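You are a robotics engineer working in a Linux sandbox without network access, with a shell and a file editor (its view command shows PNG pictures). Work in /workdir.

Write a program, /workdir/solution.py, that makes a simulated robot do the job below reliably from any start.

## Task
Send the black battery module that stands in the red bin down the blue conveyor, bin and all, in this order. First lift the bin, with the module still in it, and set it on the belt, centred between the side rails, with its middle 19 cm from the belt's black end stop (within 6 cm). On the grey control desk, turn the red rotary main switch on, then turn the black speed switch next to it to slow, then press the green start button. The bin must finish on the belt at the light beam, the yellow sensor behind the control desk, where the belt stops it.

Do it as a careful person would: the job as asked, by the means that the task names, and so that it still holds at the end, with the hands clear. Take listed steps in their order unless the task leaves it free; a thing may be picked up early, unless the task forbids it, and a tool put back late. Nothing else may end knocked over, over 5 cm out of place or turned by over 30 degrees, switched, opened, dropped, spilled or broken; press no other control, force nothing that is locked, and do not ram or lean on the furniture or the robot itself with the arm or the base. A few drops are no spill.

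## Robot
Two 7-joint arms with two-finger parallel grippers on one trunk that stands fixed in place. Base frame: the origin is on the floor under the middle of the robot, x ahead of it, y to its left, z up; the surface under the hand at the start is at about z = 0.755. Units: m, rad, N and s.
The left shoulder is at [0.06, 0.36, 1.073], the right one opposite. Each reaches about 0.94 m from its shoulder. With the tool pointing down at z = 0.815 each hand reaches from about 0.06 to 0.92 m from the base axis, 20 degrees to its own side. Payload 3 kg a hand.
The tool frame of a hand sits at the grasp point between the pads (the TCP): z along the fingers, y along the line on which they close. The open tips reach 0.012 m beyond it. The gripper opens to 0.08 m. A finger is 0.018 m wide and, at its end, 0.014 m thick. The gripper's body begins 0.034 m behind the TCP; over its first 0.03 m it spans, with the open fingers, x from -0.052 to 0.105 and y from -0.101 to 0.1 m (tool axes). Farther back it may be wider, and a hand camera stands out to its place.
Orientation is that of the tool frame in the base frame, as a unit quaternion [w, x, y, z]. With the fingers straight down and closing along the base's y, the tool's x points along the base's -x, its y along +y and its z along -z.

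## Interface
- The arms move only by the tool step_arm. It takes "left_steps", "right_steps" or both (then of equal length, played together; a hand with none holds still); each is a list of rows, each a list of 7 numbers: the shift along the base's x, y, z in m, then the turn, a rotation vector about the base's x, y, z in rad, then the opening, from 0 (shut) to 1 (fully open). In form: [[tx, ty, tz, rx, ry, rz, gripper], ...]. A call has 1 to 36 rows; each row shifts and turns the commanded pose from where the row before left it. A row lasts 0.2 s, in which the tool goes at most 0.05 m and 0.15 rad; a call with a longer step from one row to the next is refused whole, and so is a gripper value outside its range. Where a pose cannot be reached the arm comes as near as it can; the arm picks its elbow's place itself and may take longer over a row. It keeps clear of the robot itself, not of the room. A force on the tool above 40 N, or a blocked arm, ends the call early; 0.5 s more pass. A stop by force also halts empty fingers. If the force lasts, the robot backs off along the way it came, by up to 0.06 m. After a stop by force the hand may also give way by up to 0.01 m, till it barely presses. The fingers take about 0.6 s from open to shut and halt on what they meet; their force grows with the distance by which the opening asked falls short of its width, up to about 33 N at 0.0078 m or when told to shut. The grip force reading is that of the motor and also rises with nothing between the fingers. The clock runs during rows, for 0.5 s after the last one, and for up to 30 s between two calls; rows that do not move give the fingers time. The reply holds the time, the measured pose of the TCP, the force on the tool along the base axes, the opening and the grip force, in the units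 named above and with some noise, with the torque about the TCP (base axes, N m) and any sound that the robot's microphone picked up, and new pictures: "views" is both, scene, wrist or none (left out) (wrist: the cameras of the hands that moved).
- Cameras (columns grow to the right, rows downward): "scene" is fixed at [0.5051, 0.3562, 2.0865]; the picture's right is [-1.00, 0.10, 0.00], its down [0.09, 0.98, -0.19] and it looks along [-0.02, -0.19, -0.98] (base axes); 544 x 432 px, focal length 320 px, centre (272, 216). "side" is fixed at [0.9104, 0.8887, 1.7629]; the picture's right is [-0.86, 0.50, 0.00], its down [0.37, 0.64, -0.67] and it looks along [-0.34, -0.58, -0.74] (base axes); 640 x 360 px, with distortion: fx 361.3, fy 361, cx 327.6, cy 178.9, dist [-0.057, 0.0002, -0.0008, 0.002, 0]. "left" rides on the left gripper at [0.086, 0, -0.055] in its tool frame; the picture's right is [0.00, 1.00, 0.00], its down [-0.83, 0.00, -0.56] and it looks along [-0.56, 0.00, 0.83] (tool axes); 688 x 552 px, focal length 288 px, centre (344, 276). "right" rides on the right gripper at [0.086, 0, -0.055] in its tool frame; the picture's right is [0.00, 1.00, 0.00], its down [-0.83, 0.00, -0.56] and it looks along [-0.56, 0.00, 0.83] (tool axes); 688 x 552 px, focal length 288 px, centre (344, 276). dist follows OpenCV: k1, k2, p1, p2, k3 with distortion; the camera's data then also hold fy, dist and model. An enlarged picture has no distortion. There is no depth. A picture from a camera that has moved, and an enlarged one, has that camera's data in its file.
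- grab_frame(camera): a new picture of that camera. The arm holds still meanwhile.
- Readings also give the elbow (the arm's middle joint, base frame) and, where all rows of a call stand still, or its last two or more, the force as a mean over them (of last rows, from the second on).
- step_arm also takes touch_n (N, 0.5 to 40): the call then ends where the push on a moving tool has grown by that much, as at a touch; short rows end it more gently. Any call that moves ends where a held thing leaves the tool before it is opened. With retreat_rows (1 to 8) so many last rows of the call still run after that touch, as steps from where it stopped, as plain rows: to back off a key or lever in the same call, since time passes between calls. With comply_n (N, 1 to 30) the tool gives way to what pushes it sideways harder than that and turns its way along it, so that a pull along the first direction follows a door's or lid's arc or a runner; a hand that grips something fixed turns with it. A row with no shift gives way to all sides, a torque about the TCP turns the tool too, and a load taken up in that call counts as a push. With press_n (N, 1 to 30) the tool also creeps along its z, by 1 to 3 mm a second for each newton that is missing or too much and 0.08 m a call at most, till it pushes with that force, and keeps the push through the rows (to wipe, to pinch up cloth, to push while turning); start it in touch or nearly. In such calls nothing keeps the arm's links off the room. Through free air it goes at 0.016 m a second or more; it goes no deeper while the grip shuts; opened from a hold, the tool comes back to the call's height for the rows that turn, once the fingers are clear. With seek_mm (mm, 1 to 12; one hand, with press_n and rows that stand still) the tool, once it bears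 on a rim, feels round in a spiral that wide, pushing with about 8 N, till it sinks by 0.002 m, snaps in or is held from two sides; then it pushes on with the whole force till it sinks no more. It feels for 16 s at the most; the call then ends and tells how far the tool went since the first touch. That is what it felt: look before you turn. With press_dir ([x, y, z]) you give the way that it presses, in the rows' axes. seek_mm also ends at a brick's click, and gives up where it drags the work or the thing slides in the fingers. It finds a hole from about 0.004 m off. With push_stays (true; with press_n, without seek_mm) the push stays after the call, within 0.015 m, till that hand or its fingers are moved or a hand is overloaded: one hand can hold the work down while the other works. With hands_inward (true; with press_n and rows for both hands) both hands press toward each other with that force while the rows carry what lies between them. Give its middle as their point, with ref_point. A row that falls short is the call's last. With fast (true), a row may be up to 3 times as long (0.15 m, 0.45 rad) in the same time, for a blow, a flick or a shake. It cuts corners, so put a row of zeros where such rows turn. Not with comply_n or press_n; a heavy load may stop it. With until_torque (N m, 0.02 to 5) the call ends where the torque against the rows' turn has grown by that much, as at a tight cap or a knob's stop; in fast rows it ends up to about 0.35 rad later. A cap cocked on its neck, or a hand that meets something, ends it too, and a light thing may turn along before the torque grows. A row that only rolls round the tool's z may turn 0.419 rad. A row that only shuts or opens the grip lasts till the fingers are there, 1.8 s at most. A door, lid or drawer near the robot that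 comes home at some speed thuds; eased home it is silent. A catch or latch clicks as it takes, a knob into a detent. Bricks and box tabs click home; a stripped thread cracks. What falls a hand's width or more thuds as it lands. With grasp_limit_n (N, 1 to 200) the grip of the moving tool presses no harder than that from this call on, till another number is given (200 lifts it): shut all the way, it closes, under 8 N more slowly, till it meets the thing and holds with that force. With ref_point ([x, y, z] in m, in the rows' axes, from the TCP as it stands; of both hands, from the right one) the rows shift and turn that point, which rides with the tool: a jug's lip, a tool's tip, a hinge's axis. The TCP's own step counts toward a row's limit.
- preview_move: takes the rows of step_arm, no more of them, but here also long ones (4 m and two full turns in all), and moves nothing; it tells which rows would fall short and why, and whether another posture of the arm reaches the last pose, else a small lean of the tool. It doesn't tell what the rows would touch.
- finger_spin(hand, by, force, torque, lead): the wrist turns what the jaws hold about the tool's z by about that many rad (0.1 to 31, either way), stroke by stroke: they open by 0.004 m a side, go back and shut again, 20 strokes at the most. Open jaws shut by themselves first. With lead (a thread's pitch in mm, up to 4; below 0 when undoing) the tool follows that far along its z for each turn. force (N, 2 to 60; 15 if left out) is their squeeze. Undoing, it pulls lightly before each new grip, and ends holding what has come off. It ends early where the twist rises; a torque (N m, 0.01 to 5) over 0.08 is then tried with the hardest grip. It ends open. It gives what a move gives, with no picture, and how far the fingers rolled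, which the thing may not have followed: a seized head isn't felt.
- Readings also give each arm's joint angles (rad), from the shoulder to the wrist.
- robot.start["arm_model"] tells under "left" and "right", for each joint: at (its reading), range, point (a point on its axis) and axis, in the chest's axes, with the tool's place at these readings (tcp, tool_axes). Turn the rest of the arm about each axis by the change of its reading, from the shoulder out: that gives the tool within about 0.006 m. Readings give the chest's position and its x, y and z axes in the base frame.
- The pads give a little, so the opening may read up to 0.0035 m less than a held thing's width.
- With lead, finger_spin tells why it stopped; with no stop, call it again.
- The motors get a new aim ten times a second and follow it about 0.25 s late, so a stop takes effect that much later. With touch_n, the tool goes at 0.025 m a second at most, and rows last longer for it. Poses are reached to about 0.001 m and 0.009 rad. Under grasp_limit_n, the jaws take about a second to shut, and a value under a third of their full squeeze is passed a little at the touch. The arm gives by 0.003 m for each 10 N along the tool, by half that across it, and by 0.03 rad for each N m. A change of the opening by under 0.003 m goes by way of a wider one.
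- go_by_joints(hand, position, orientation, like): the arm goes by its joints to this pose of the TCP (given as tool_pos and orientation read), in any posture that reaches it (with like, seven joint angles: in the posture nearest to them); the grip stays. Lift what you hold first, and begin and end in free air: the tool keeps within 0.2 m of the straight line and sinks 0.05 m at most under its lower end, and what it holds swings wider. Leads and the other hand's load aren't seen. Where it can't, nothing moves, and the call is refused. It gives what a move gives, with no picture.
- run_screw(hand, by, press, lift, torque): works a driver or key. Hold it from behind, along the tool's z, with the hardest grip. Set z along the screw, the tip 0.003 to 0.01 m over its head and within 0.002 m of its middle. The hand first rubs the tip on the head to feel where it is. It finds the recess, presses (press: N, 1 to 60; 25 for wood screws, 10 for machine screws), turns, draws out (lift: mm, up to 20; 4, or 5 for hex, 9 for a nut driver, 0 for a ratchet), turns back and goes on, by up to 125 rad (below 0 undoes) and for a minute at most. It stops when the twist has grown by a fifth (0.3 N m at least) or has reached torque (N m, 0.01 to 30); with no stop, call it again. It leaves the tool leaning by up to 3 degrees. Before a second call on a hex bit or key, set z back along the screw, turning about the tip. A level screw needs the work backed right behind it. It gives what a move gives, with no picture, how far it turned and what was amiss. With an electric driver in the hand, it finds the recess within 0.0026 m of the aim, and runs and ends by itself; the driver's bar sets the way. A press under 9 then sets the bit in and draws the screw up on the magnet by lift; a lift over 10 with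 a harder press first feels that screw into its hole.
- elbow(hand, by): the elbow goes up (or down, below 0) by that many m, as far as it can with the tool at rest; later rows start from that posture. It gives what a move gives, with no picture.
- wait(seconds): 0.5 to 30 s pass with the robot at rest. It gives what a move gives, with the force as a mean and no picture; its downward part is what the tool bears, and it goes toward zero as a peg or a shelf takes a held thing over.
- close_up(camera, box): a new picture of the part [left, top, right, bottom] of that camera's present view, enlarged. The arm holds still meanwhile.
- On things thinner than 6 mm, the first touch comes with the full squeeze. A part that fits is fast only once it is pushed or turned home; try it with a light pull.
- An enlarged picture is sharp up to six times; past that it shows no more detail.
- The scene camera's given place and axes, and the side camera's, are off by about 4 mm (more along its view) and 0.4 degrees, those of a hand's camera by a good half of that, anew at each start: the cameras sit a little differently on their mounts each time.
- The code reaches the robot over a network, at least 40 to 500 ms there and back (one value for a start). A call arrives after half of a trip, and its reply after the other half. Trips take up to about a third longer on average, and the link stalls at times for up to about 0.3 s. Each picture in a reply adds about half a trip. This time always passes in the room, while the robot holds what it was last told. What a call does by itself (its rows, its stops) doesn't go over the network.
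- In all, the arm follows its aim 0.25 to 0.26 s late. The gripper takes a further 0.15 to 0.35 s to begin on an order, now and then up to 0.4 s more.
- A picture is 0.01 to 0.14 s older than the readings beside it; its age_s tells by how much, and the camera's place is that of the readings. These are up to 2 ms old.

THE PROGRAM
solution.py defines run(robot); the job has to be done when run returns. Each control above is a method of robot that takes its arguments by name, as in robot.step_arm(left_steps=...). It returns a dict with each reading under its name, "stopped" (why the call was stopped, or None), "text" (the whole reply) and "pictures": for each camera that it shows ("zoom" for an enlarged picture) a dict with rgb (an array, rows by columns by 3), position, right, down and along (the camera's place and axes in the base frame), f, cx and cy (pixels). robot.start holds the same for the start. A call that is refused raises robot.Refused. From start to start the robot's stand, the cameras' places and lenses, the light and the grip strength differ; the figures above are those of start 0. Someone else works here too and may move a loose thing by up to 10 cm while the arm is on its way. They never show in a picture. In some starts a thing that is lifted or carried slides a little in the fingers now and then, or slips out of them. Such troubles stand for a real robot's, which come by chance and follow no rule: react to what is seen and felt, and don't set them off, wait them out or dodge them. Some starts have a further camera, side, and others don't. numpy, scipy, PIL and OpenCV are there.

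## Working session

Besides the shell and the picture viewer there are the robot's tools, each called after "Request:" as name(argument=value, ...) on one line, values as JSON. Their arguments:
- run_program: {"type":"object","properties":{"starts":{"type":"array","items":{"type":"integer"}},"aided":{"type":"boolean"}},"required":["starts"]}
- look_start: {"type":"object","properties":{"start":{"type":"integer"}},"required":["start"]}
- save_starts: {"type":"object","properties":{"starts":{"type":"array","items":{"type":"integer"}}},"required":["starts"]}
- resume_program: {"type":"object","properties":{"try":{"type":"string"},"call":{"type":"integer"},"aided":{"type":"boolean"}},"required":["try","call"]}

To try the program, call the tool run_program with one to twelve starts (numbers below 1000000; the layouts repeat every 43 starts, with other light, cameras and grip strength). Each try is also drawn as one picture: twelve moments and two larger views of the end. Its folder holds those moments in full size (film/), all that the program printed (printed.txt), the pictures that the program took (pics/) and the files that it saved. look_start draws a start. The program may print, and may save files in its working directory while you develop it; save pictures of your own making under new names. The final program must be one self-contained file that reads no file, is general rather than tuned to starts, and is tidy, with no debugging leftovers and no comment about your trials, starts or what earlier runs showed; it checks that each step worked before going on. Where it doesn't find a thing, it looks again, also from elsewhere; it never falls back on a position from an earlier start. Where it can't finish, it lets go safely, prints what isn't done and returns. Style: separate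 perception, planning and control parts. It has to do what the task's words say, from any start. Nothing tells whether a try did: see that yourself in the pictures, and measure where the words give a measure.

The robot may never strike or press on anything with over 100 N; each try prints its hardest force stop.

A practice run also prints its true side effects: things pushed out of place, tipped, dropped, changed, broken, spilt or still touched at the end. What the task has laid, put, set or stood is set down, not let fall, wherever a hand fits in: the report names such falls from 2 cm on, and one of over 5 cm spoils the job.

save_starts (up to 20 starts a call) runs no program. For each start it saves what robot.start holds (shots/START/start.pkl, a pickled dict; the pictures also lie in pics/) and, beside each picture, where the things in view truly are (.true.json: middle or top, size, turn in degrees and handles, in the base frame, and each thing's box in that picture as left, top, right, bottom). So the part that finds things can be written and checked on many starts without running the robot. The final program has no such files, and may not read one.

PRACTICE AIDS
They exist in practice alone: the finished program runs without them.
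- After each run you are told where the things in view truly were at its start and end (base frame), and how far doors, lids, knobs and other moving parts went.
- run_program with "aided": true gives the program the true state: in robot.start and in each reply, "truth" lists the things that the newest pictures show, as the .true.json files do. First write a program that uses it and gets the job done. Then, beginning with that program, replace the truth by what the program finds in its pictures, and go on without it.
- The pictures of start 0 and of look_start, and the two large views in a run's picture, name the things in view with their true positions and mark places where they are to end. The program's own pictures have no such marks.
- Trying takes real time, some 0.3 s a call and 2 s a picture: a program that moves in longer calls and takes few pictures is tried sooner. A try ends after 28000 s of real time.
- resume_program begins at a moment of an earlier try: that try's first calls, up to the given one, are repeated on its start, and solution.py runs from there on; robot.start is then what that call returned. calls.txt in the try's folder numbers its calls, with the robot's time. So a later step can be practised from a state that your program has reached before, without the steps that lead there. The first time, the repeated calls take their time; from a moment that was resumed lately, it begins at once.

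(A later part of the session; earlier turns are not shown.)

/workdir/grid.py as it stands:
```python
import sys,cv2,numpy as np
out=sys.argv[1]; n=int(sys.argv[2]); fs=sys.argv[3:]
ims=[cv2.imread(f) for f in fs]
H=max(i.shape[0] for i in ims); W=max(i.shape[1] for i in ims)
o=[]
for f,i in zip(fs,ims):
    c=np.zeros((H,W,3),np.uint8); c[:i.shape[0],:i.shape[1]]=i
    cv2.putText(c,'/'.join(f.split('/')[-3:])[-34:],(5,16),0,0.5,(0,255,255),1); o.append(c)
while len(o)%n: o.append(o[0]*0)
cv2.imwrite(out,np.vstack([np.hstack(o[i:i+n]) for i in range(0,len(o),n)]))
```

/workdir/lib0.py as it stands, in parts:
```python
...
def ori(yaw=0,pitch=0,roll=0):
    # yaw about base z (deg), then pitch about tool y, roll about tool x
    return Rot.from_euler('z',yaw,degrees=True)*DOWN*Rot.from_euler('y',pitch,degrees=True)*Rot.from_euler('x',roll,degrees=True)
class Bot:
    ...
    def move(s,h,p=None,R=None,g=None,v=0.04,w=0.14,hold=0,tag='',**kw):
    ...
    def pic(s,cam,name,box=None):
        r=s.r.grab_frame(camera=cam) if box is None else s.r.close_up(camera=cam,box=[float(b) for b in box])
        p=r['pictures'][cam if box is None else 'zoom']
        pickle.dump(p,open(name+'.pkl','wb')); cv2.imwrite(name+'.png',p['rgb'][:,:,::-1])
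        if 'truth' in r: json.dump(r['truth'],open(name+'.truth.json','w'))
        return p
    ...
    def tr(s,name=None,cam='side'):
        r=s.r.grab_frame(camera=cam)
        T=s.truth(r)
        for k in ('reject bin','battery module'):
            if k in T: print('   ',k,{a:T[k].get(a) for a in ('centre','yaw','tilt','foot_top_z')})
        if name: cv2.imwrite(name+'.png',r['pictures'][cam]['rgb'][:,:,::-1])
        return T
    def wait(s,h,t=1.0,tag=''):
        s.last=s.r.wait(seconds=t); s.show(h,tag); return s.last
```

View /workdir/pics/g1.png

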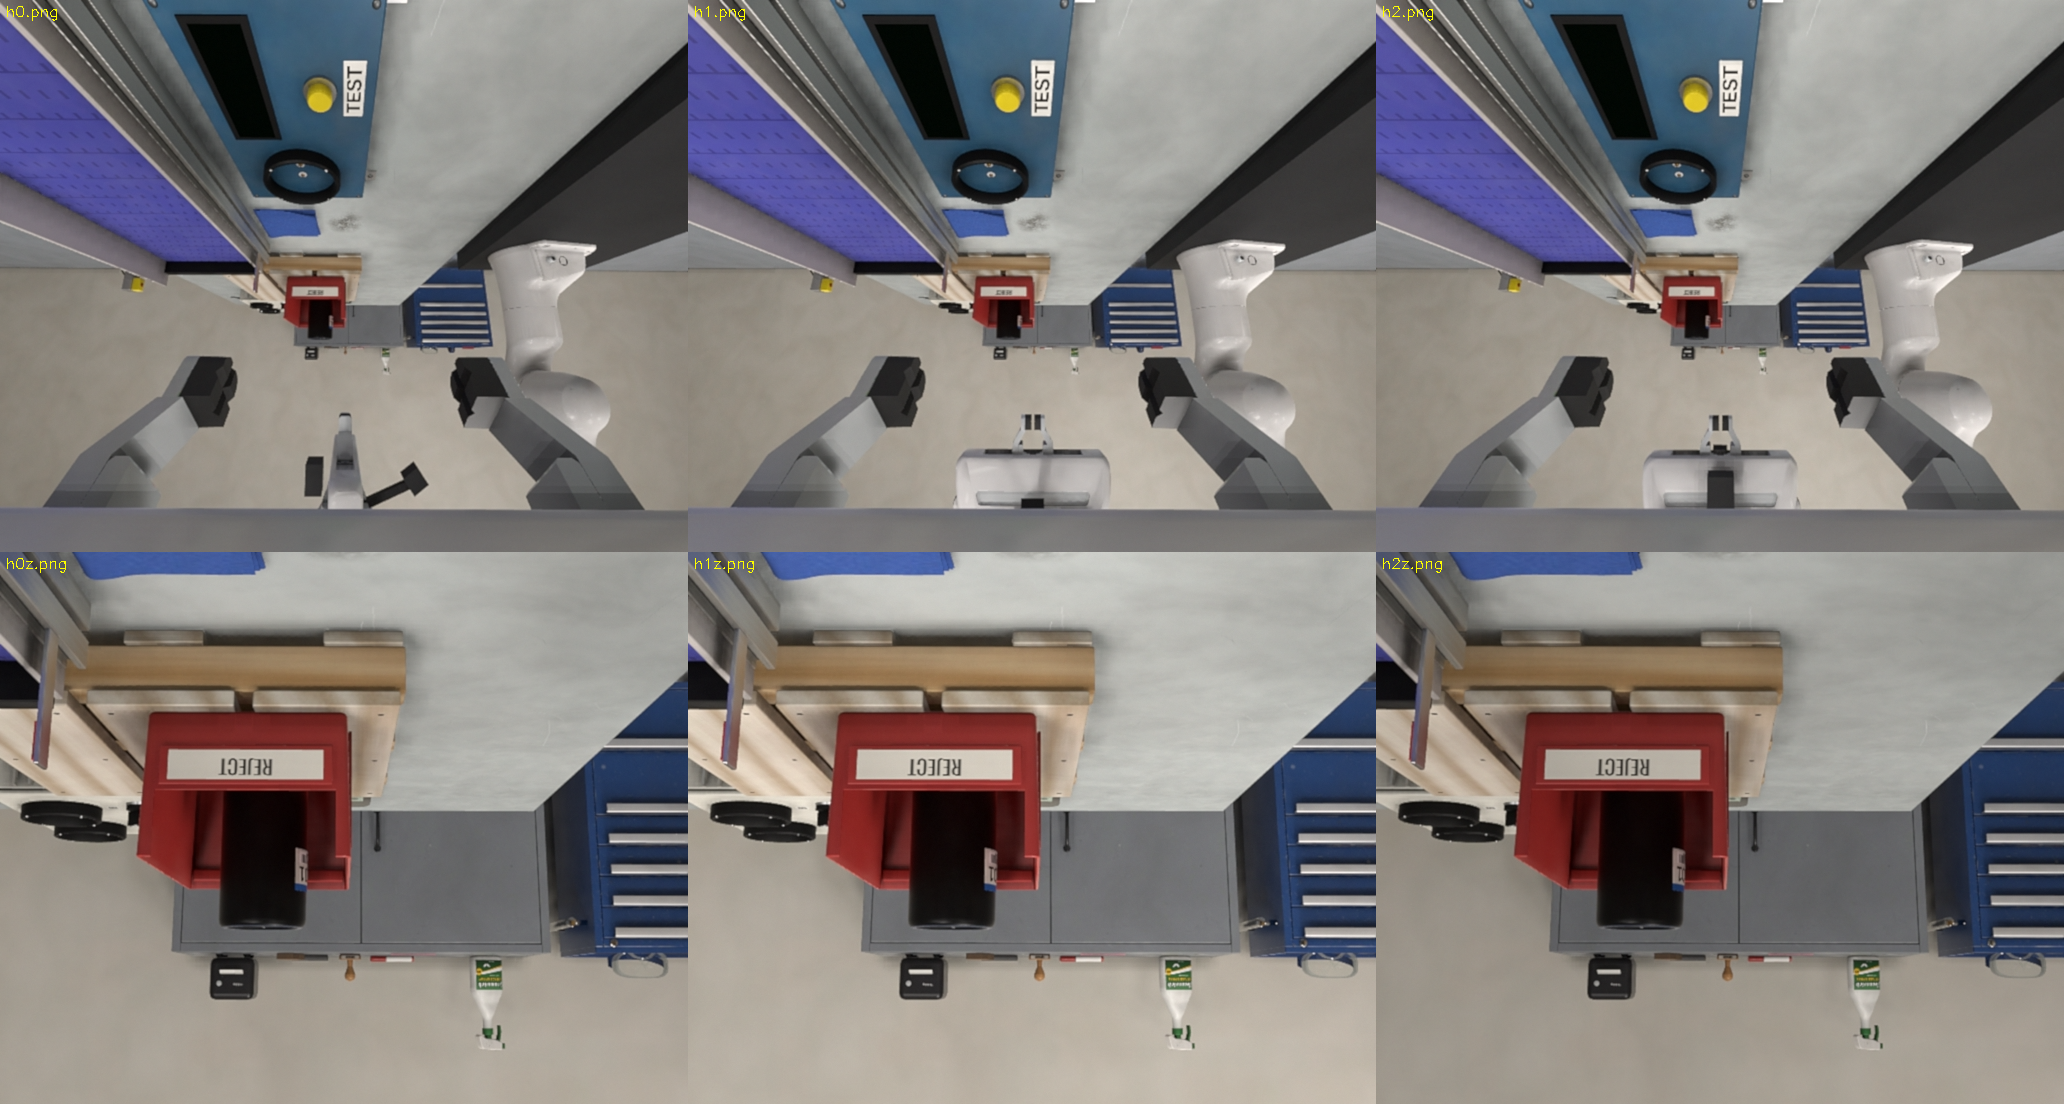

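```bash
cd /workdir; cat > e3.py <<'E'
def run(robot):
    b=Bot(robot)
    b.move('left',[0.5,0.10,0.95],ori(0,0),g=0.04)
    b.move('right',[0.5,-0.22,1.05],ori(90,-56))
    b.pic('right','h0')
    b.pic('right','h0z',[254,190,434,334])
    b.move('left',[0.5,0.10,0.95],ori(85,0),g=0.04)
    b.pic('right','h1')
    b.pic('right','h1z',[254,190,434,334])
    b.pic('right','h1zz',[294,225,394,305])
    b.move('left',[0.5,0.10,0.95],ori(-90,0),g=0.04)
    b.pic('right','h2z',[294,225,394,305])
E
cat lib0.py e3.py > solution.py
```

```text
(no output)
```

Request:
run_program(starts=[0], aided=true)

```text
start 0: the program ran to its end; ended at 16 s after 10 calls; force stops 0; side effects: none; picture: runs/007_start0/film.png
truly, at the start (base frame, m): reject bin middle [0.58, 0.6, 0.831], turned 0.0 degrees; conveyor loading spot top [0.835, 0.18, 0.76], turned -90.0 degrees; bench main switch middle [0.505, -0.54, 0.769], turned to -45.0 degrees (shut -45.0, open 45.0); belt speed switch middle [0.505, -0.47, 0.769], turned to 45.0 degrees (shut -45.0, open 45.0); belt start button middle [0.505, -0.26, 0.765], slid to -0.0 (shut 0.0, open 0.004); conveyor light beam top [0.835, -0.42, 0.76], turned -90.0 degrees; battery module middle [0.58, 0.67, 0.855], turned -90.0 degrees; bench emergency stop middle [0.6, -0.52, 0.789], slid to 0.0 (shut 0.0, open 0.008); belt direction switch middle [0.505, -0.395, 0.769], turned to 45.0 degrees (shut -45.0, open 45.0); belt stop button middle [0.505, -0.32, 0.765], slid to -0.0 (shut 0.0, open 0.004); small wooden pallet middle [0.65, 0.65, 0.738], turned -90.0 degrees; rag middle [0.62, 0.26, 0.708], its own corners [[0.557, 0.324, 0.706], [0.556, 0.318, 0.708], [0.56, 0.318, 0.709], [0.563, 0.322, 0.711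]], 27% lying open
truly, at the end (base frame, m): reject bin middle [0.58, 0.6, 0.831], turned 0.0 degrees; conveyor loading spot top [0.835, 0.18, 0.76], turned -90.0 degrees; bench main switch middle [0.505, -0.54, 0.769], turned to -45.0 degrees (shut -45.0, open 45.0); belt speed switch middle [0.505, -0.47, 0.769], turned to 45.0 degrees (shut -45.0, open 45.0); belt start button middle [0.505, -0.26, 0.765], slid to -0.0 (shut 0.0, open 0.004); conveyor light beam top [0.835, -0.42, 0.76], turned -90.0 degrees; test button middle [0.525, -0.1, 0.75], slid to -0.0 (shut 0.0, open 0.004); belt stop button middle [0.505, -0.32, 0.765], slid to -0.0 (shut 0.0, open 0.004); rag middle [0.62, 0.26, 0.708], its own corners [[0.557, 0.324, 0.706], [0.556, 0.318, 0.708], [0.56, 0.318, 0.709], [0.563, 0.322, 0.711]], 27% lying open; belt direction switch middle [0.505, -0.395, 0.769], turned to 45.0 degrees (shut -45.0, open 45.0); bench emergency stop middle [0.6, -0.52, 0.789], slid to 0.0 (shut 0.0, open 0.008)
truly, parts that move: bench main switch turns from -45 (shut) to 45 (open) degrees: -45 at the start, -45 to -45 on the way, -45 at the end; belt speed switch turns from -45 (shut) to 45 (open) degrees: 45 at the start, 45 to 45 on the way, 45 at the end; belt start button slides from 0 (shut) to 4 (open) mm: -0 at the start, -0 to -0 on the way, -0 at the end; bench emergency stop slides from 0 (shut) to 8 (open) mm: 0 at the start, 0 to 0 on the way, 0 at the end; belt direction switch turns from -45 (shut) to 45 (open) degrees: 45 at the start, 45 to 45 on the way, 45 at the end; belt stop button slides from 0 (shut) to 4 (open) mm: -0 at the start, -0 to -0 on the way, -0 at the end; test button slides from 0 (shut) to 4 (open) mm: -0 at the start, -0 to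 -0 on the way, -0 at the end
 left t 3.5 p [0.4999, 0.1017, 0.9492] erot [0.    0.    0.004] F [0.1, -0.2, 0.1] M [-0.02, 0.01, 0.01] gap 0.0039 0.0 stop None ["left joints allow a turn about the tool's z of: [4.189, -1.396]"]
 right t 6.7 p [0.5004, -0.219, 1.0506] erot [ 0.001 -0.001  0.002] F [0.5, -0.5, -0.1] M [0.0, 0.0, -0.02] gap 0.08 0.1 stop None ["right joints allow a turn about the tool's z of: [4.189, -1.396]"]
 left t 10.5 p [0.4991, 0.1, 0.9505] erot [ 0.003 -0.     0.001] F [0.3, 0.0, 0.2] M [0.01, 0.02, 0.03] gap 0.0039 0.1 stop None ["left joints allow a turn about the tool's z of: [6.283, 0.0]"]
 left t 15.7 p [0.5001, 0.0994, 0.95] erot [-0.001 -0.001 -0.006] F [0.3, -0.3, 0.4] M [0.02, 0.01, -0.01] gap 0.0039 0.0 stop None ["left joints allow a turn about the tool's z of: [2.618, -2.967]"]
```

```bash
cd /workdir; cd $(ls -d runs/* | tail -1);  python3 ../../grid.py ../../pics/g1.png 3 h0.png h1.png h2z.png h0z.png h1z.png h1zz.png
```

```text
(no output)
```

View /workdir/pics/g1.png

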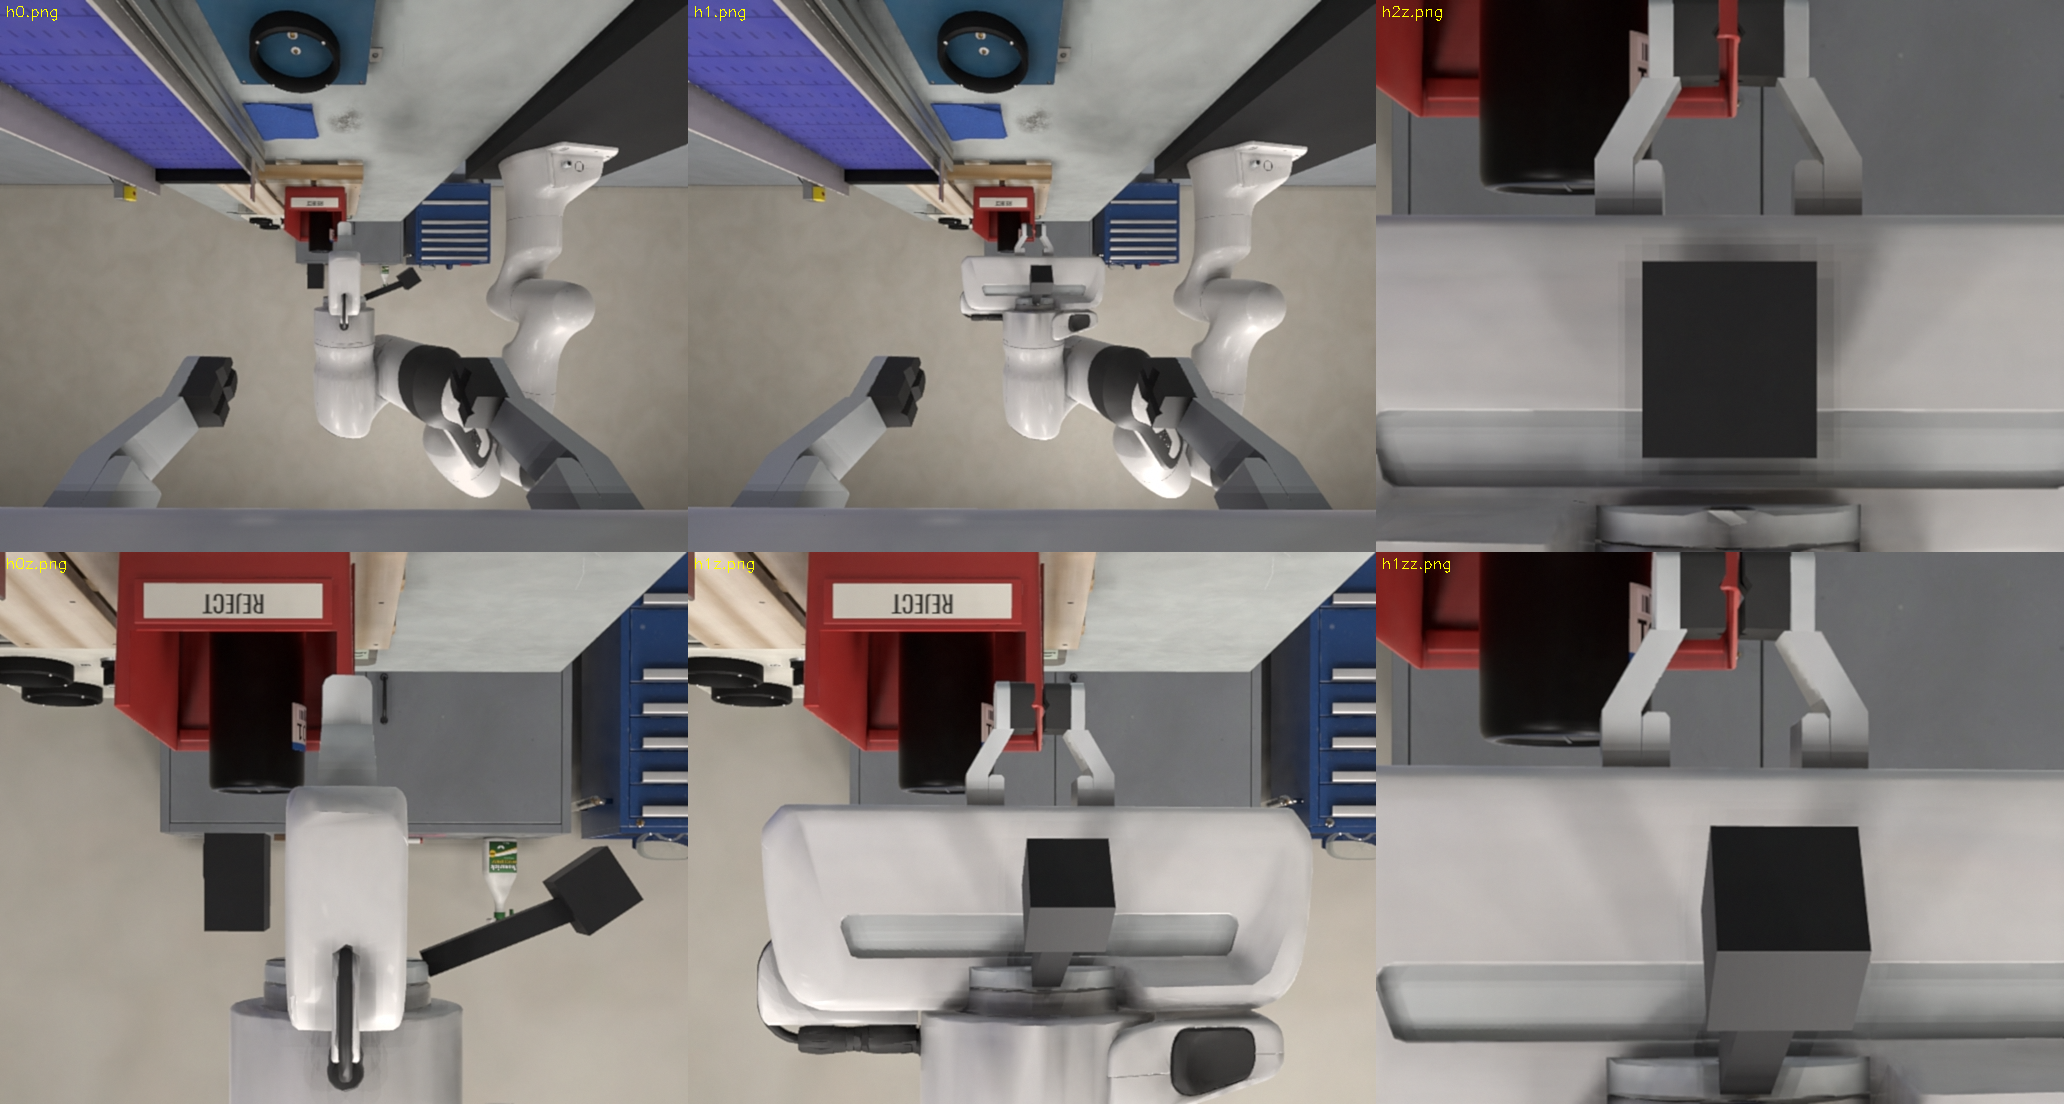

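```bash
cd /workdir; cat > e4.py <<'E'
def lean(th): return Rot.from_euler('y',-th,degrees=True)*ori(-90,0)
def run(robot):
    b=Bot(robot)
    th=22; R=lean(th); z=R.apply([0,0,1])
    off=-0.003*z
    yg=0.598
    b.move('left',np.array([0.497,yg,1.0])+off,R,g=0.55,hold=2)
    b.wait('left',2,'tare')
    b.move('left',np.array([0.497,yg,0.89])+off,v=0.03)
    b.move('left',np.array([0.497,yg,0.84])+off,v=0.002,touch_n=4)
    b.pic('left','a0')
    p=np.array(b.last['left_tool_pos'])+[0,0,0.001]
    b.move('left',p,g=0,hold=3)
    b.wait('left',1)
    b.tr('c0','left')
    for i in range(4):
        b.move('left',p+[0,0,0.01*(i+1)],v=0.004)
        b.wait('left',1,'w%d'%i)
        b.tr('l%d'%i,'left')
    b.pic('side','z1',[300,200,500,360])
    for t in (24,26,28):
        b.move('left',None,lean(t))
        b.wait('left',1,'t%d'%t)
        b.tr('t%d'%t,'left')
    b.wait('left',20,'long')
    b.tr('long','left')
    b.move('left',None,lean(22))
    b.move('left',p,v=0.004)
    b.move('left',g=0.55,hold=3)
    b.move('left',p+[0,0,0.12])
E
sed -i "s/extra=\[l for l in L\['text'\].split('\\\\n') if not l.startswith(('left_','right_','chest','clock'))\]/extra=[l for l in L['text'].split('\\\\n') if not l.startswith(('left_','right_','chest','clock','left joints allow','right joints allow'))]/" lib0.py; grep extra= lib0.py; cat lib0.py e4.py > solution.py
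```

```text
        extra=[l for l in L['text'].split('\n') if not l.startswith(('left_','right_','chest','clock','left joints allow','right joints allow'))]
```

Request:
run_program(starts=[0], aided=true)

```text
start 0: the program ran to its end; ended at 64 s after 36 calls; force stops 0; side effects: none; picture: runs/008_start0/film.png
truly, at the start (base frame, m): reject bin middle [0.58, 0.6, 0.831], turned 0.0 degrees; conveyor loading spot top [0.835, 0.18, 0.76], turned -90.0 degrees; bench main switch middle [0.505, -0.54, 0.769], turned to -45.0 degrees (shut -45.0, open 45.0); belt speed switch middle [0.505, -0.47, 0.769], turned to 45.0 degrees (shut -45.0, open 45.0); belt start button middle [0.505, -0.26, 0.765], slid to -0.0 (shut 0.0, open 0.004); conveyor light beam top [0.835, -0.42, 0.76], turned -90.0 degrees; battery module middle [0.58, 0.67, 0.855], turned -90.0 degrees; bench emergency stop middle [0.6, -0.52, 0.789], slid to 0.0 (shut 0.0, open 0.008); belt direction switch middle [0.505, -0.395, 0.769], turned to 45.0 degrees (shut -45.0, open 45.0); belt stop button middle [0.505, -0.32, 0.765], slid to -0.0 (shut 0.0, open 0.004); small wooden pallet middle [0.65, 0.65, 0.738], turned -90.0 degrees; rag middle [0.62, 0.26, 0.708], its own corners [[0.557, 0.324, 0.706], [0.556, 0.318, 0.708], [0.56, 0.318, 0.709], [0.563, 0.322, 0.711]], 27% lying open
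truly, at the end (base frame, m): reject bin middle [0.578, 0.598, 0.831], turned 0.0 degrees; conveyor loading spot top [0.835, 0.18, 0.76], turned -90.0 degrees; bench main switch middle [0.505, -0.54, 0.769], turned to -45.0 degrees (shut -45.0, open 45.0); belt speed switch middle [0.505, -0.47, 0.769], turned to 45.0 degrees (shut -45.0, open 45.0); belt start button middle [0.505, -0.26, 0.765], slid to -0.0 (shut 0.0, open 0.004); conveyor light beam top [0.835, -0.42, 0.76], turned -90.0 degrees; battery module middle [0.579, 0.668, 0.855], turned -90.0 degrees; small wooden pallet middle [0.65, 0.65, 0.738], turned -90.0 degrees; bench emergency stop middle [0.6, -0.52, 0.789], slid to 0.0 (shut 0.0, open 0.008); belt direction switch middle [0.505, -0.395, 0.769], turned to 45.0 degrees (shut -45.0, open 45.0); belt stop button middle [0.505, -0.32, 0.765], slid to -0.0 (shut 0.0, open 0.004); rag middle [0.62, 0.26, 0.708], its own corners [[0.557, 0.324, 0.706], [0.556, 0.318, 0.708], [0.56, 0.318, 0.709], [0.563, 0.322, 0.711]], 27% lying open
truly, parts that move: bench main switch turns from -45 (shut) to 45 (open) degrees: -45 at the start, -45 to -45 on the way, -45 at the end; belt speed switch turns from -45 (shut) to 45 (open) degrees: 45 at the start, 45 to 45 on the way, 45 at the end; belt start button slides from 0 (shut) to 4 (open) mm: -0 at the start, -0 to -0 on the way, -0 at the end; bench emergency stop slides from 0 (shut) to 8 (open) mm: 0 at the start, 0 to 0 on the way, 0 at the end; belt direction switch turns from -45 (shut) to 45 (open) degrees: 45 at the start, 45 to 45 on the way, 45 at the end; belt stop button slides from 0 (shut) to 4 (open) mm: -0 at the start, -0 to -0 on the way, -0 at the end
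ot_top_z': [0.793, 0.939]}
    battery module {'centre': [0.58, 0.67, 0.885], 'yaw': -90.0, 'tilt': 5, 'foot_top_z': [0.801, 0.97]}
 left t 28.8 p [0.4963, 0.5976, 0.8956] erot [ 0.009 -0.001  0.003] F [0.1, 0.2, -9.3] M [-0.49, 0.85, 0.02] gap 0.0103 33.3 stop None []
t24 left t 30.4 p [0.4963, 0.5975, 0.8951] erot [0.007 0.002 0.001] F [-1.2, 0.2, -10.4] M [-0.47, 0.8, 0.0] gap 0.0103 32.9 stop None []
    reject bin {'centre': [0.58, 0.598, 0.869], 'yaw': 0.0, 'tilt': 3, 'foot_top_z': [0.8, 0.938]}
    battery module {'centre': [0.58, 0.669, 0.889], 'yaw': -90.0, 'tilt': 3, 'foot_top_z': [0.806, 0.972]}
 left t 31.2 p [0.4965, 0.5968, 0.8951] erot [ 0.     0.006 -0.   ] F [1.3, -0.3, -10.9] M [-0.53, 0.98, -0.05] gap 0.0103 33.4 stop None []
t26 left t 32.8 p [0.4961, 0.5975, 0.8954] erot [ 0.001  0.    -0.003] F [0.5, 1.0, -9.7] M [-0.47, 0.84, -0.04] gap 0.0103 32.9 stop None []
    reject bin {'centre': [0.581, 0.598, 0.872], 'yaw': 0.0, 'tilt': 4, 'foot_top_z': [0.802, 0.942]}
    battery module {'centre': [0.58, 0.669, 0.892], 'yaw': -90.0, 'tilt': 4, 'foot_top_z': [0.808, 0.975]}
 left t 33.8 p [0.4963, 0.597, 0.8951] erot [ 0.001  0.    -0.003] F [-0.2, -1.0, -10.2] M [-0.46, 0.87, 0.01] gap 0.0103 33.0 stop None []
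t28 left t 35.4 p [0.4965, 0.597, 0.8953] erot [ 0.001  0.    -0.003] F [0.7, -0.2, -10.3] M [-0.49, 0.84, 0.01] gap 0.0103 33.2 stop None []
    reject bin {'centre': [0.582, 0.597, 0.875], 'yaw': 0.0, 'tilt': 5, 'foot_top_z': [0.801, 0.949]}
    battery module {'centre': [0.581, 0.669, 0.894], 'yaw': -90.0, 'tilt': 5, 'foot_top_z': [0.809, 0.979]}
long left t 56.0 p [0.4965, 0.597, 0.8953] erot [ 0.001  0.    -0.003] F [0.2, -0.6, -9.8] M [-0.5, 0.83, 0.0] gap 0.0103 33.1 stop None []
    reject bin {'centre': [0.582, 0.597, 0.875], 'yaw': 0.0, 'tilt': 5, 'foot_top_z': [0.801, 0.949]}
    battery module {'centre': [0.581, 0.669, 0.894], 'yaw': -90.0, 'tilt': 5, 'foot_top_z': [0.809, 0.979]}
 left t 57.0 p [0.4966, 0.5977, 0.8962] erot [ 0.001 -0.004  0.   ] F [0.6, -1.0, -10.5] M [-0.43, 0.81, 0.0] gap 0.0103 32.7 stop None []
 left t 59.7 p [0.4963, 0.597, 0.8593] erot [ 0.03  -0.    -0.006] F [-0.6, -2.3, -2.3] M [0.38, 0.73, -0.02] gap 0.0095 32.7 stop None []
 left t 63.1 p [0.4937, 0.5968, 0.8565] erot [ 0.003 -0.003  0.001] F [-0.2, -0.2, 0.2] M [0.02, 0.0, 0.0] gap 0.0443 0.1 stop None []
 left t 64.3 p [0.4955, 0.6006, 0.9776] erot [ 0.006 -0.     0.001] F [-0.3, -0.3, 0.3] M [0.03, -0.04, -0.01] gap 0.0443 0.0 stop None []
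```

```bash
cd /workdir; cd $(ls -d runs/* | tail -1); cut -c1-220 printed.txt; python3 ../../grid.py ../../pics/g1.png 2 a0.png l3.png t28.png z1.png
```

```text
 left t 3.4 p [0.4962, 0.5991, 1.0022] erot [-0.    -0.     0.001] F [0.1, -0.2, 0.1] M [0.0, -0.01, 0.01] gap 0.0441 0.1 stop None []
tare left t 5.9 p [0.4961, 0.5991, 1.0022] erot [-0.    -0.     0.001] F [-0.2, -0.4, -0.2] M [-0.01, 0.02, -0.01] gap 0.0441 0.0 stop None []
 left t 7.3 p [0.4962, 0.5992, 0.8916] erot [ 0.001 -0.002  0.003] F [0.4, 0.0, -0.2] M [0.0, 0.0, 0.01] gap 0.0441 0.0 stop None []
 left t 12.2 p [0.496, 0.5985, 0.8545] erot [-0.002  0.001  0.003] F [-0.6, -0.1, 0.2] M [-0.02, 0.0, 0.02] gap 0.0441 0.1 stop stopped in row 22 (left hand): the force on the tool changed by as much as was asked; the co
 left t 14.2 p [0.4963, 0.598, 0.8558] erot [ 0.002  0.016 -0.003] F [2.3, 1.6, 3.8] M [-0.01, 0.52, -0.09] gap 0.0092 32.8 stop None []
 left t 15.7 p [0.4962, 0.5979, 0.8558] erot [ 0.002  0.016 -0.003] F [2.9, 2.7, 3.3] M [-0.09, 0.56, -0.03] gap 0.0092 33.5 stop None []
    reject bin {'centre': [0.58, 0.6, 0.831], 'yaw': 0.0, 'tilt': 0, 'foot_top_z': [0.771, 0.891]}
    battery module {'centre': [0.58, 0.67, 0.855], 'yaw': -90.0, 'tilt': 0, 'foot_top_z': [0.775, 0.935]}
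 left t 17.0 p [0.4962, 0.5976, 0.8611] erot [-0.013  0.024 -0.001] F [-0.6, -1.1, -9.8] M [-0.46, 0.79, 0.03] gap 0.0093 32.6 stop None []
w0 left t 18.5 p [0.4966, 0.5976, 0.8615] erot [-0.011  0.023 -0.001] F [0.7, 0.8, -10.4] M [-0.47, 0.81, -0.02] gap 0.0093 33.4 stop None []
    reject bin {'centre': [0.58, 0.599, 0.835], 'yaw': 0.0, 'tilt': 2, 'foot_top_z': [0.771, 0.899]}
    battery module {'centre': [0.58, 0.67, 0.858], 'yaw': -90.0, 'tilt': 2, 'foot_top_z': [0.776, 0.939]}
 left t 20.6 p [0.4965, 0.598, 0.8759] erot [-0.002  0.002  0.001] F [0.6, 0.6, -10.0] M [-0.46, 0.82, 0.02] gap 0.0103 32.7 stop None []
w1 left t 22.1 p [0.4965, 0.5979, 0.8759] erot [-0.002  0.002  0.001] F [0.6, -0.4, -11.0] M [-0.5, 0.82, -0.02] gap 0.0103 33.2 stop None []
    reject bin {'centre': [0.579, 0.598, 0.846], 'yaw': 0.0, 'tilt': 5, 'foot_top_z': [0.774, 0.919]}
    battery module {'centre': [0.58, 0.67, 0.866], 'yaw': -90.0, 'tilt': 5, 'foot_top_z': [0.781, 0.951]}
 left t 23.4 p [0.4966, 0.5982, 0.8853] erot [-0.002  0.002  0.001] F [-0.2, 0.2, -11.2] M [-0.47, 0.84, 0.02] gap 0.0103 32.5 stop None []
w2 left t 24.9 p [0.4965, 0.5983, 0.8851] erot [-0.002  0.002  0.001] F [0.5, 0.7, -9.2] M [-0.47, 0.81, -0.04] gap 0.0103 33.2 stop None []
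    reject bin {'centre': [0.579, 0.599, 0.856], 'yaw': 0.0, 'tilt': 5, 'foot_top_z': [0.783, 0.929]}
    battery module {'centre': [0.58, 0.67, 0.875], 'yaw': -90.0, 'tilt': 5, 'foot_top_z': [0.791, 0.96]}
 left t 26.2 p [0.497, 0.5975, 0.8954] erot [-0.002  0.002  0.001] F [0.0, -0.5, -10.2] M [-0.47, 0.82, -0.02] gap 0.0103 33.1 stop None []
w3 left t 27.7 p [0.497, 0.5976, 0.8953] erot [-0.002  0.002  0.001] F [-0.5, 0.7, -9.7] M [-0.46, 0.82, 0.0] gap 0.0103 32.9 stop None []
    reject bin {'centre': [0.579, 0.598, 0.866], 'yaw': 0.0, 'tilt': 5, 'foot_top_z': [0.793, 0.939]}
    battery module {'centre': [0.58, 0.67, 0.885], 'yaw': -90.0, 'tilt': 5, 'foot_top_z': [0.801, 0.97]}
 left t 28.8 p [0.4963, 0.5976, 0.8956] erot [ 0.009 -0.001  0.003] F [0.1, 0.2, -9.3] M [-0.49, 0.85, 0.02] gap 0.0103 33.3 stop None []
t24 left t 30.4 p [0.4963, 0.5975, 0.8951] erot [0.007 0.002 0.001] F [-1.2, 0.2, -10.4] M [-0.47, 0.8, 0.0] gap 0.0103 32.9 stop None []
    reject bin {'centre': [0.58, 0.598, 0.869], 'yaw': 0.0, 'tilt': 3, 'foot_top_z': [0.8, 0.938]}
    battery module {'centre': [0.58, 0.669, 0.889], 'yaw': -90.0, 'tilt': 3, 'foot_top_z': [0.806, 0.972]}
 left t 31.2 p [0.4965, 0.5968, 0.8951] erot [ 0.     0.006 -0.   ] F [1.3, -0.3, -10.9] M [-0.53, 0.98, -0.05] gap 0.0103 33.4 stop None []
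t26 left t 32.8 p [0.4961, 0.5975, 0.8954] erot [ 0.001  0.    -0.003] F [0.5, 1.0, -9.7] M [-0.47, 0.84, -0.04] gap 0.0103 32.9 stop None []
    reject bin {'centre': [0.581, 0.598, 0.872], 'yaw': 0.0, 'tilt': 4, 'foot_top_z': [0.802, 0.942]}
    battery module {'centre': [0.58, 0.669, 0.892], 'yaw': -90.0, 'tilt': 4, 'foot_top_z': [0.808, 0.975]}
 left t 33.8 p [0.4963, 0.597, 0.8951] erot [ 0.001  0.    -0.003] F [-0.2, -1.0, -10.2] M [-0.46, 0.87, 0.01] gap 0.0103 33.0 stop None []
t28 left t 35.4 p [0.4965, 0.597, 0.8953] erot [ 0.001  0.    -0.003] F [0.7, -0.2, -10.3] M [-0.49, 0.84, 0.01] gap 0.0103 33.2 stop None []
    reject bin {'centre': [0.582, 0.597, 0.875], 'yaw': 0.0, 'tilt': 5, 'foot_top_z': [0.801, 0.949]}
    battery module {'centre': [0.581, 0.669, 0.894], 'yaw': -90.0, 'tilt': 5, 'foot_top_z': [0.809, 0.979]}
long left t 56.0 p [0.4965, 0.597, 0.8953] erot [ 0.001  0.    -0.003] F [0.2, -0.6, -9.8] M [-0.5, 0.83, 0.0] gap 0.0103 33.1 stop None []
    reject bin {'centre': [0.582, 0.597, 0.875], 'yaw': 0.0, 'tilt': 5, 'foot_top_z': [0.801, 0.949]}
    battery module {'centre': [0.581, 0.669, 0.894], 'yaw': -90.0, 'tilt': 5, 'foot_top_z': [0.809, 0.979]}
 left t 57.0 p [0.4966, 0.5977, 0.8962] erot [ 0.001 -0.004  0.   ] F [0.6, -1.0, -10.5] M [-0.43, 0.81, 0.0] gap 0.0103 32.7 stop None []
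 left t 59.7 p [0.4963, 0.597, 0.8593] erot [ 0.03  -0.    -0.006] F [-0.6, -2.3, -2.3] M [0.38, 0.73, -0.02] gap 0.0095 32.7 stop None []
 left t 63.1 p [0.4937, 0.5968, 0.8565] erot [ 0.003 -0.003  0.001] F [-0.2, -0.2, 0.2] M [0.02, 0.0, 0.0] gap 0.0443 0.1 stop None []
 left t 64.3 p [0.4955, 0.6006, 0.9776] erot [ 0.006 -0.     0.001] F [-0.3, -0.3, 0.3] M [0.03, -0.04, -0.01] gap 0.0443 0.0 stop None []
```

View /workdir/pics/g1.png

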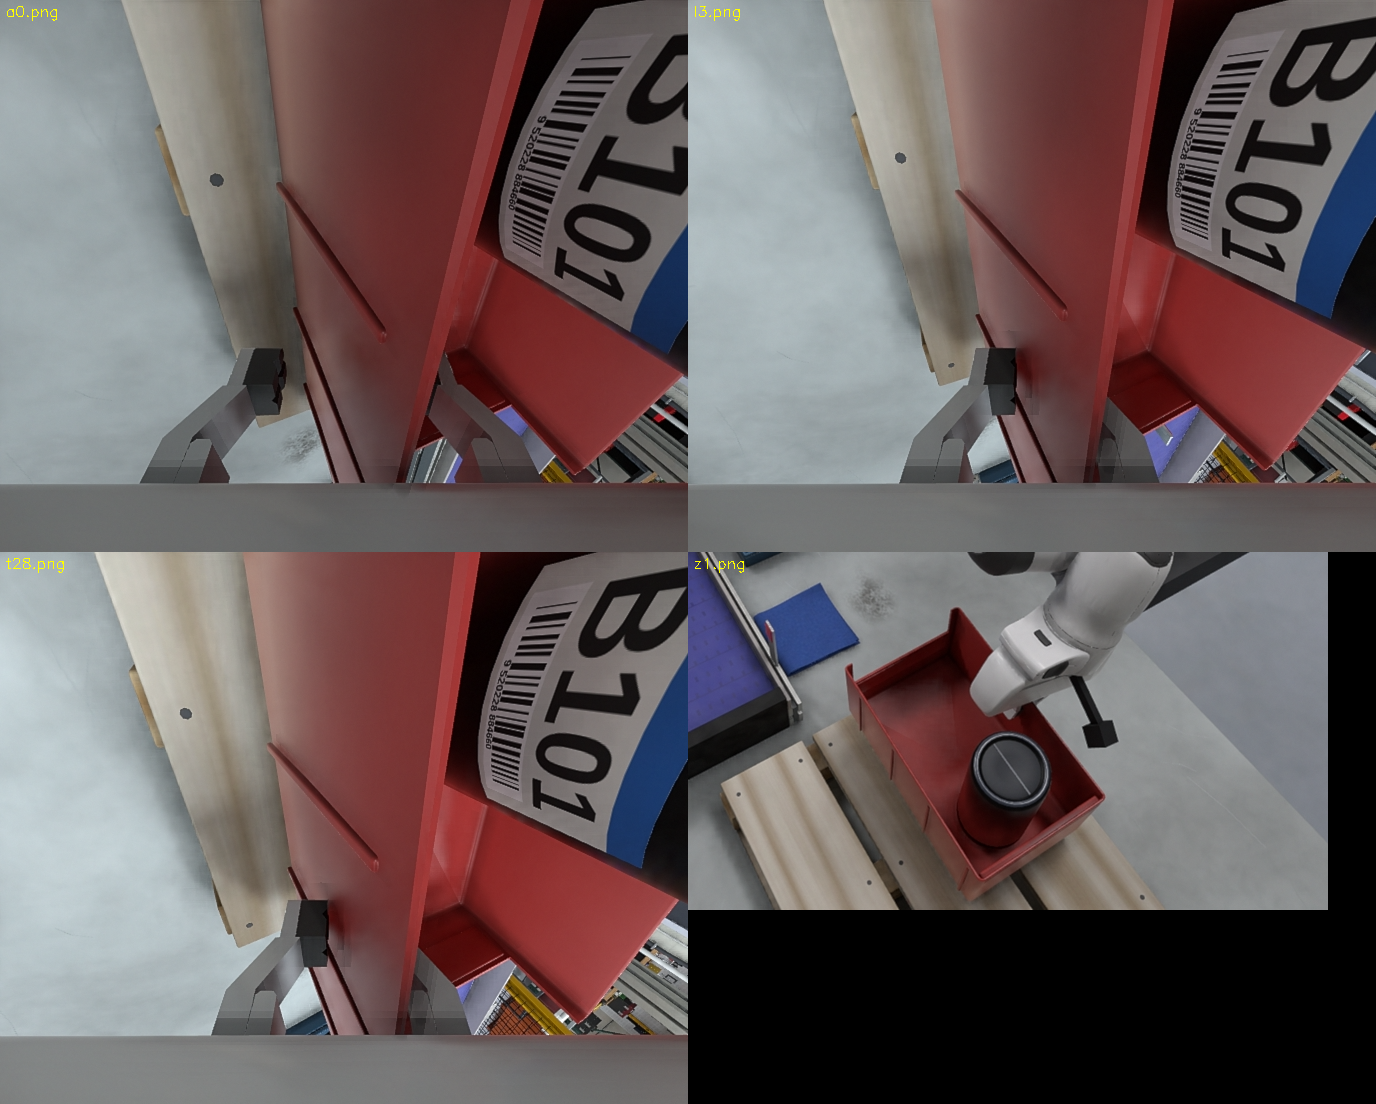

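```bash
cd /workdir; cat > geo.py <<'E'
import numpy as np,pickle,cv2,json
def load(f):
    if f.endswith('.pkl'): return pickle.load(open(f,'rb'))
    p=json.load(open(f[:-4]+'.json')); p={k:(np.array(v) if isinstance(v,list) else v) for k,v in p.items()}; p['rgb']=cv2.imread(f)[:,:,::-1].copy(); return p
def ray(p,u,v): 
    d=np.array(p['along'])+np.array(p['right'])*(u-p['cx'])/p['f']+np.array(p['down'])*(v-p['cy'])/p['f']; return d/np.linalg.norm(d)
def proj(p,X):
    d=np.array(X,float)-p['position']; z=d@p['along']
    return np.stack([p['cx']+p['f']*(d@p['right'])/z,p['cy']+p['f']*(d@p['down'])/z],-1)
def tri(*obs):
    A=np.zeros((3,3));b=np.zeros(3)
    for p,u,v in obs:
        d=ray(p,u,v);M=np.eye(3)-np.outer(d,d);A+=M;b+=M@p['position']
    X=np.linalg.solve(A,b)
    return X.round(4),[np.round(proj(p,X)-[u,v],1).tolist() for p,u,v in obs]
def onz(p,u,v,z):
    d=ray(p,u,v); return (p['position']+d*(z-p['position'][2])/d[2]).round(4)
def crop(p,box,k=4):
    x0,y0,x1,y1=box
    im=cv2.resize(p['rgb'][y0:y1,x0:x1,::-1],None,fx=k,fy=k,interpolation=cv2.INTER_CUBIC)
    im=(255*(im/255.)**0.7).astype(np.uint8)
    for x in range((x0+19)//20*20,x1,20):
        cv2.line(im,((x-x0)*k,0),((x-x0)*k,8),(0,255,255),1); cv2.putText(im,str(x),((x-x0)*k-10,20),0,0.4,(0,255,255),1)
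        for y in range((y0+19)//20*20,y1,20): cv2.circle(im,((x-x0)*k,(y-y0)*k),1,(0,255,255),-1)
    for y in range((y0+19)//20*20,y1,20):
        cv2.putText(im,str(y),(0,(y-y0)*k+4),0,0.4,(0,255,255),1)
    return im
E
python3 - <<'E'
from geo import *
V={i:load(f'runs/004_start0/v{i}.pkl') for i in range(1,10)}
a=crop(V[1],(60,180,300,380)); b=crop(V[6],(340,30,580,230)); c=crop(V[3],(80,0,320,200)); d=crop(V[6],(340,200,580,400))
cv2.imwrite('pics/g1.png',np.vstack([np.hstack([a,b]),np.hstack([c,d])]))
E
```

```text
(no output)
```

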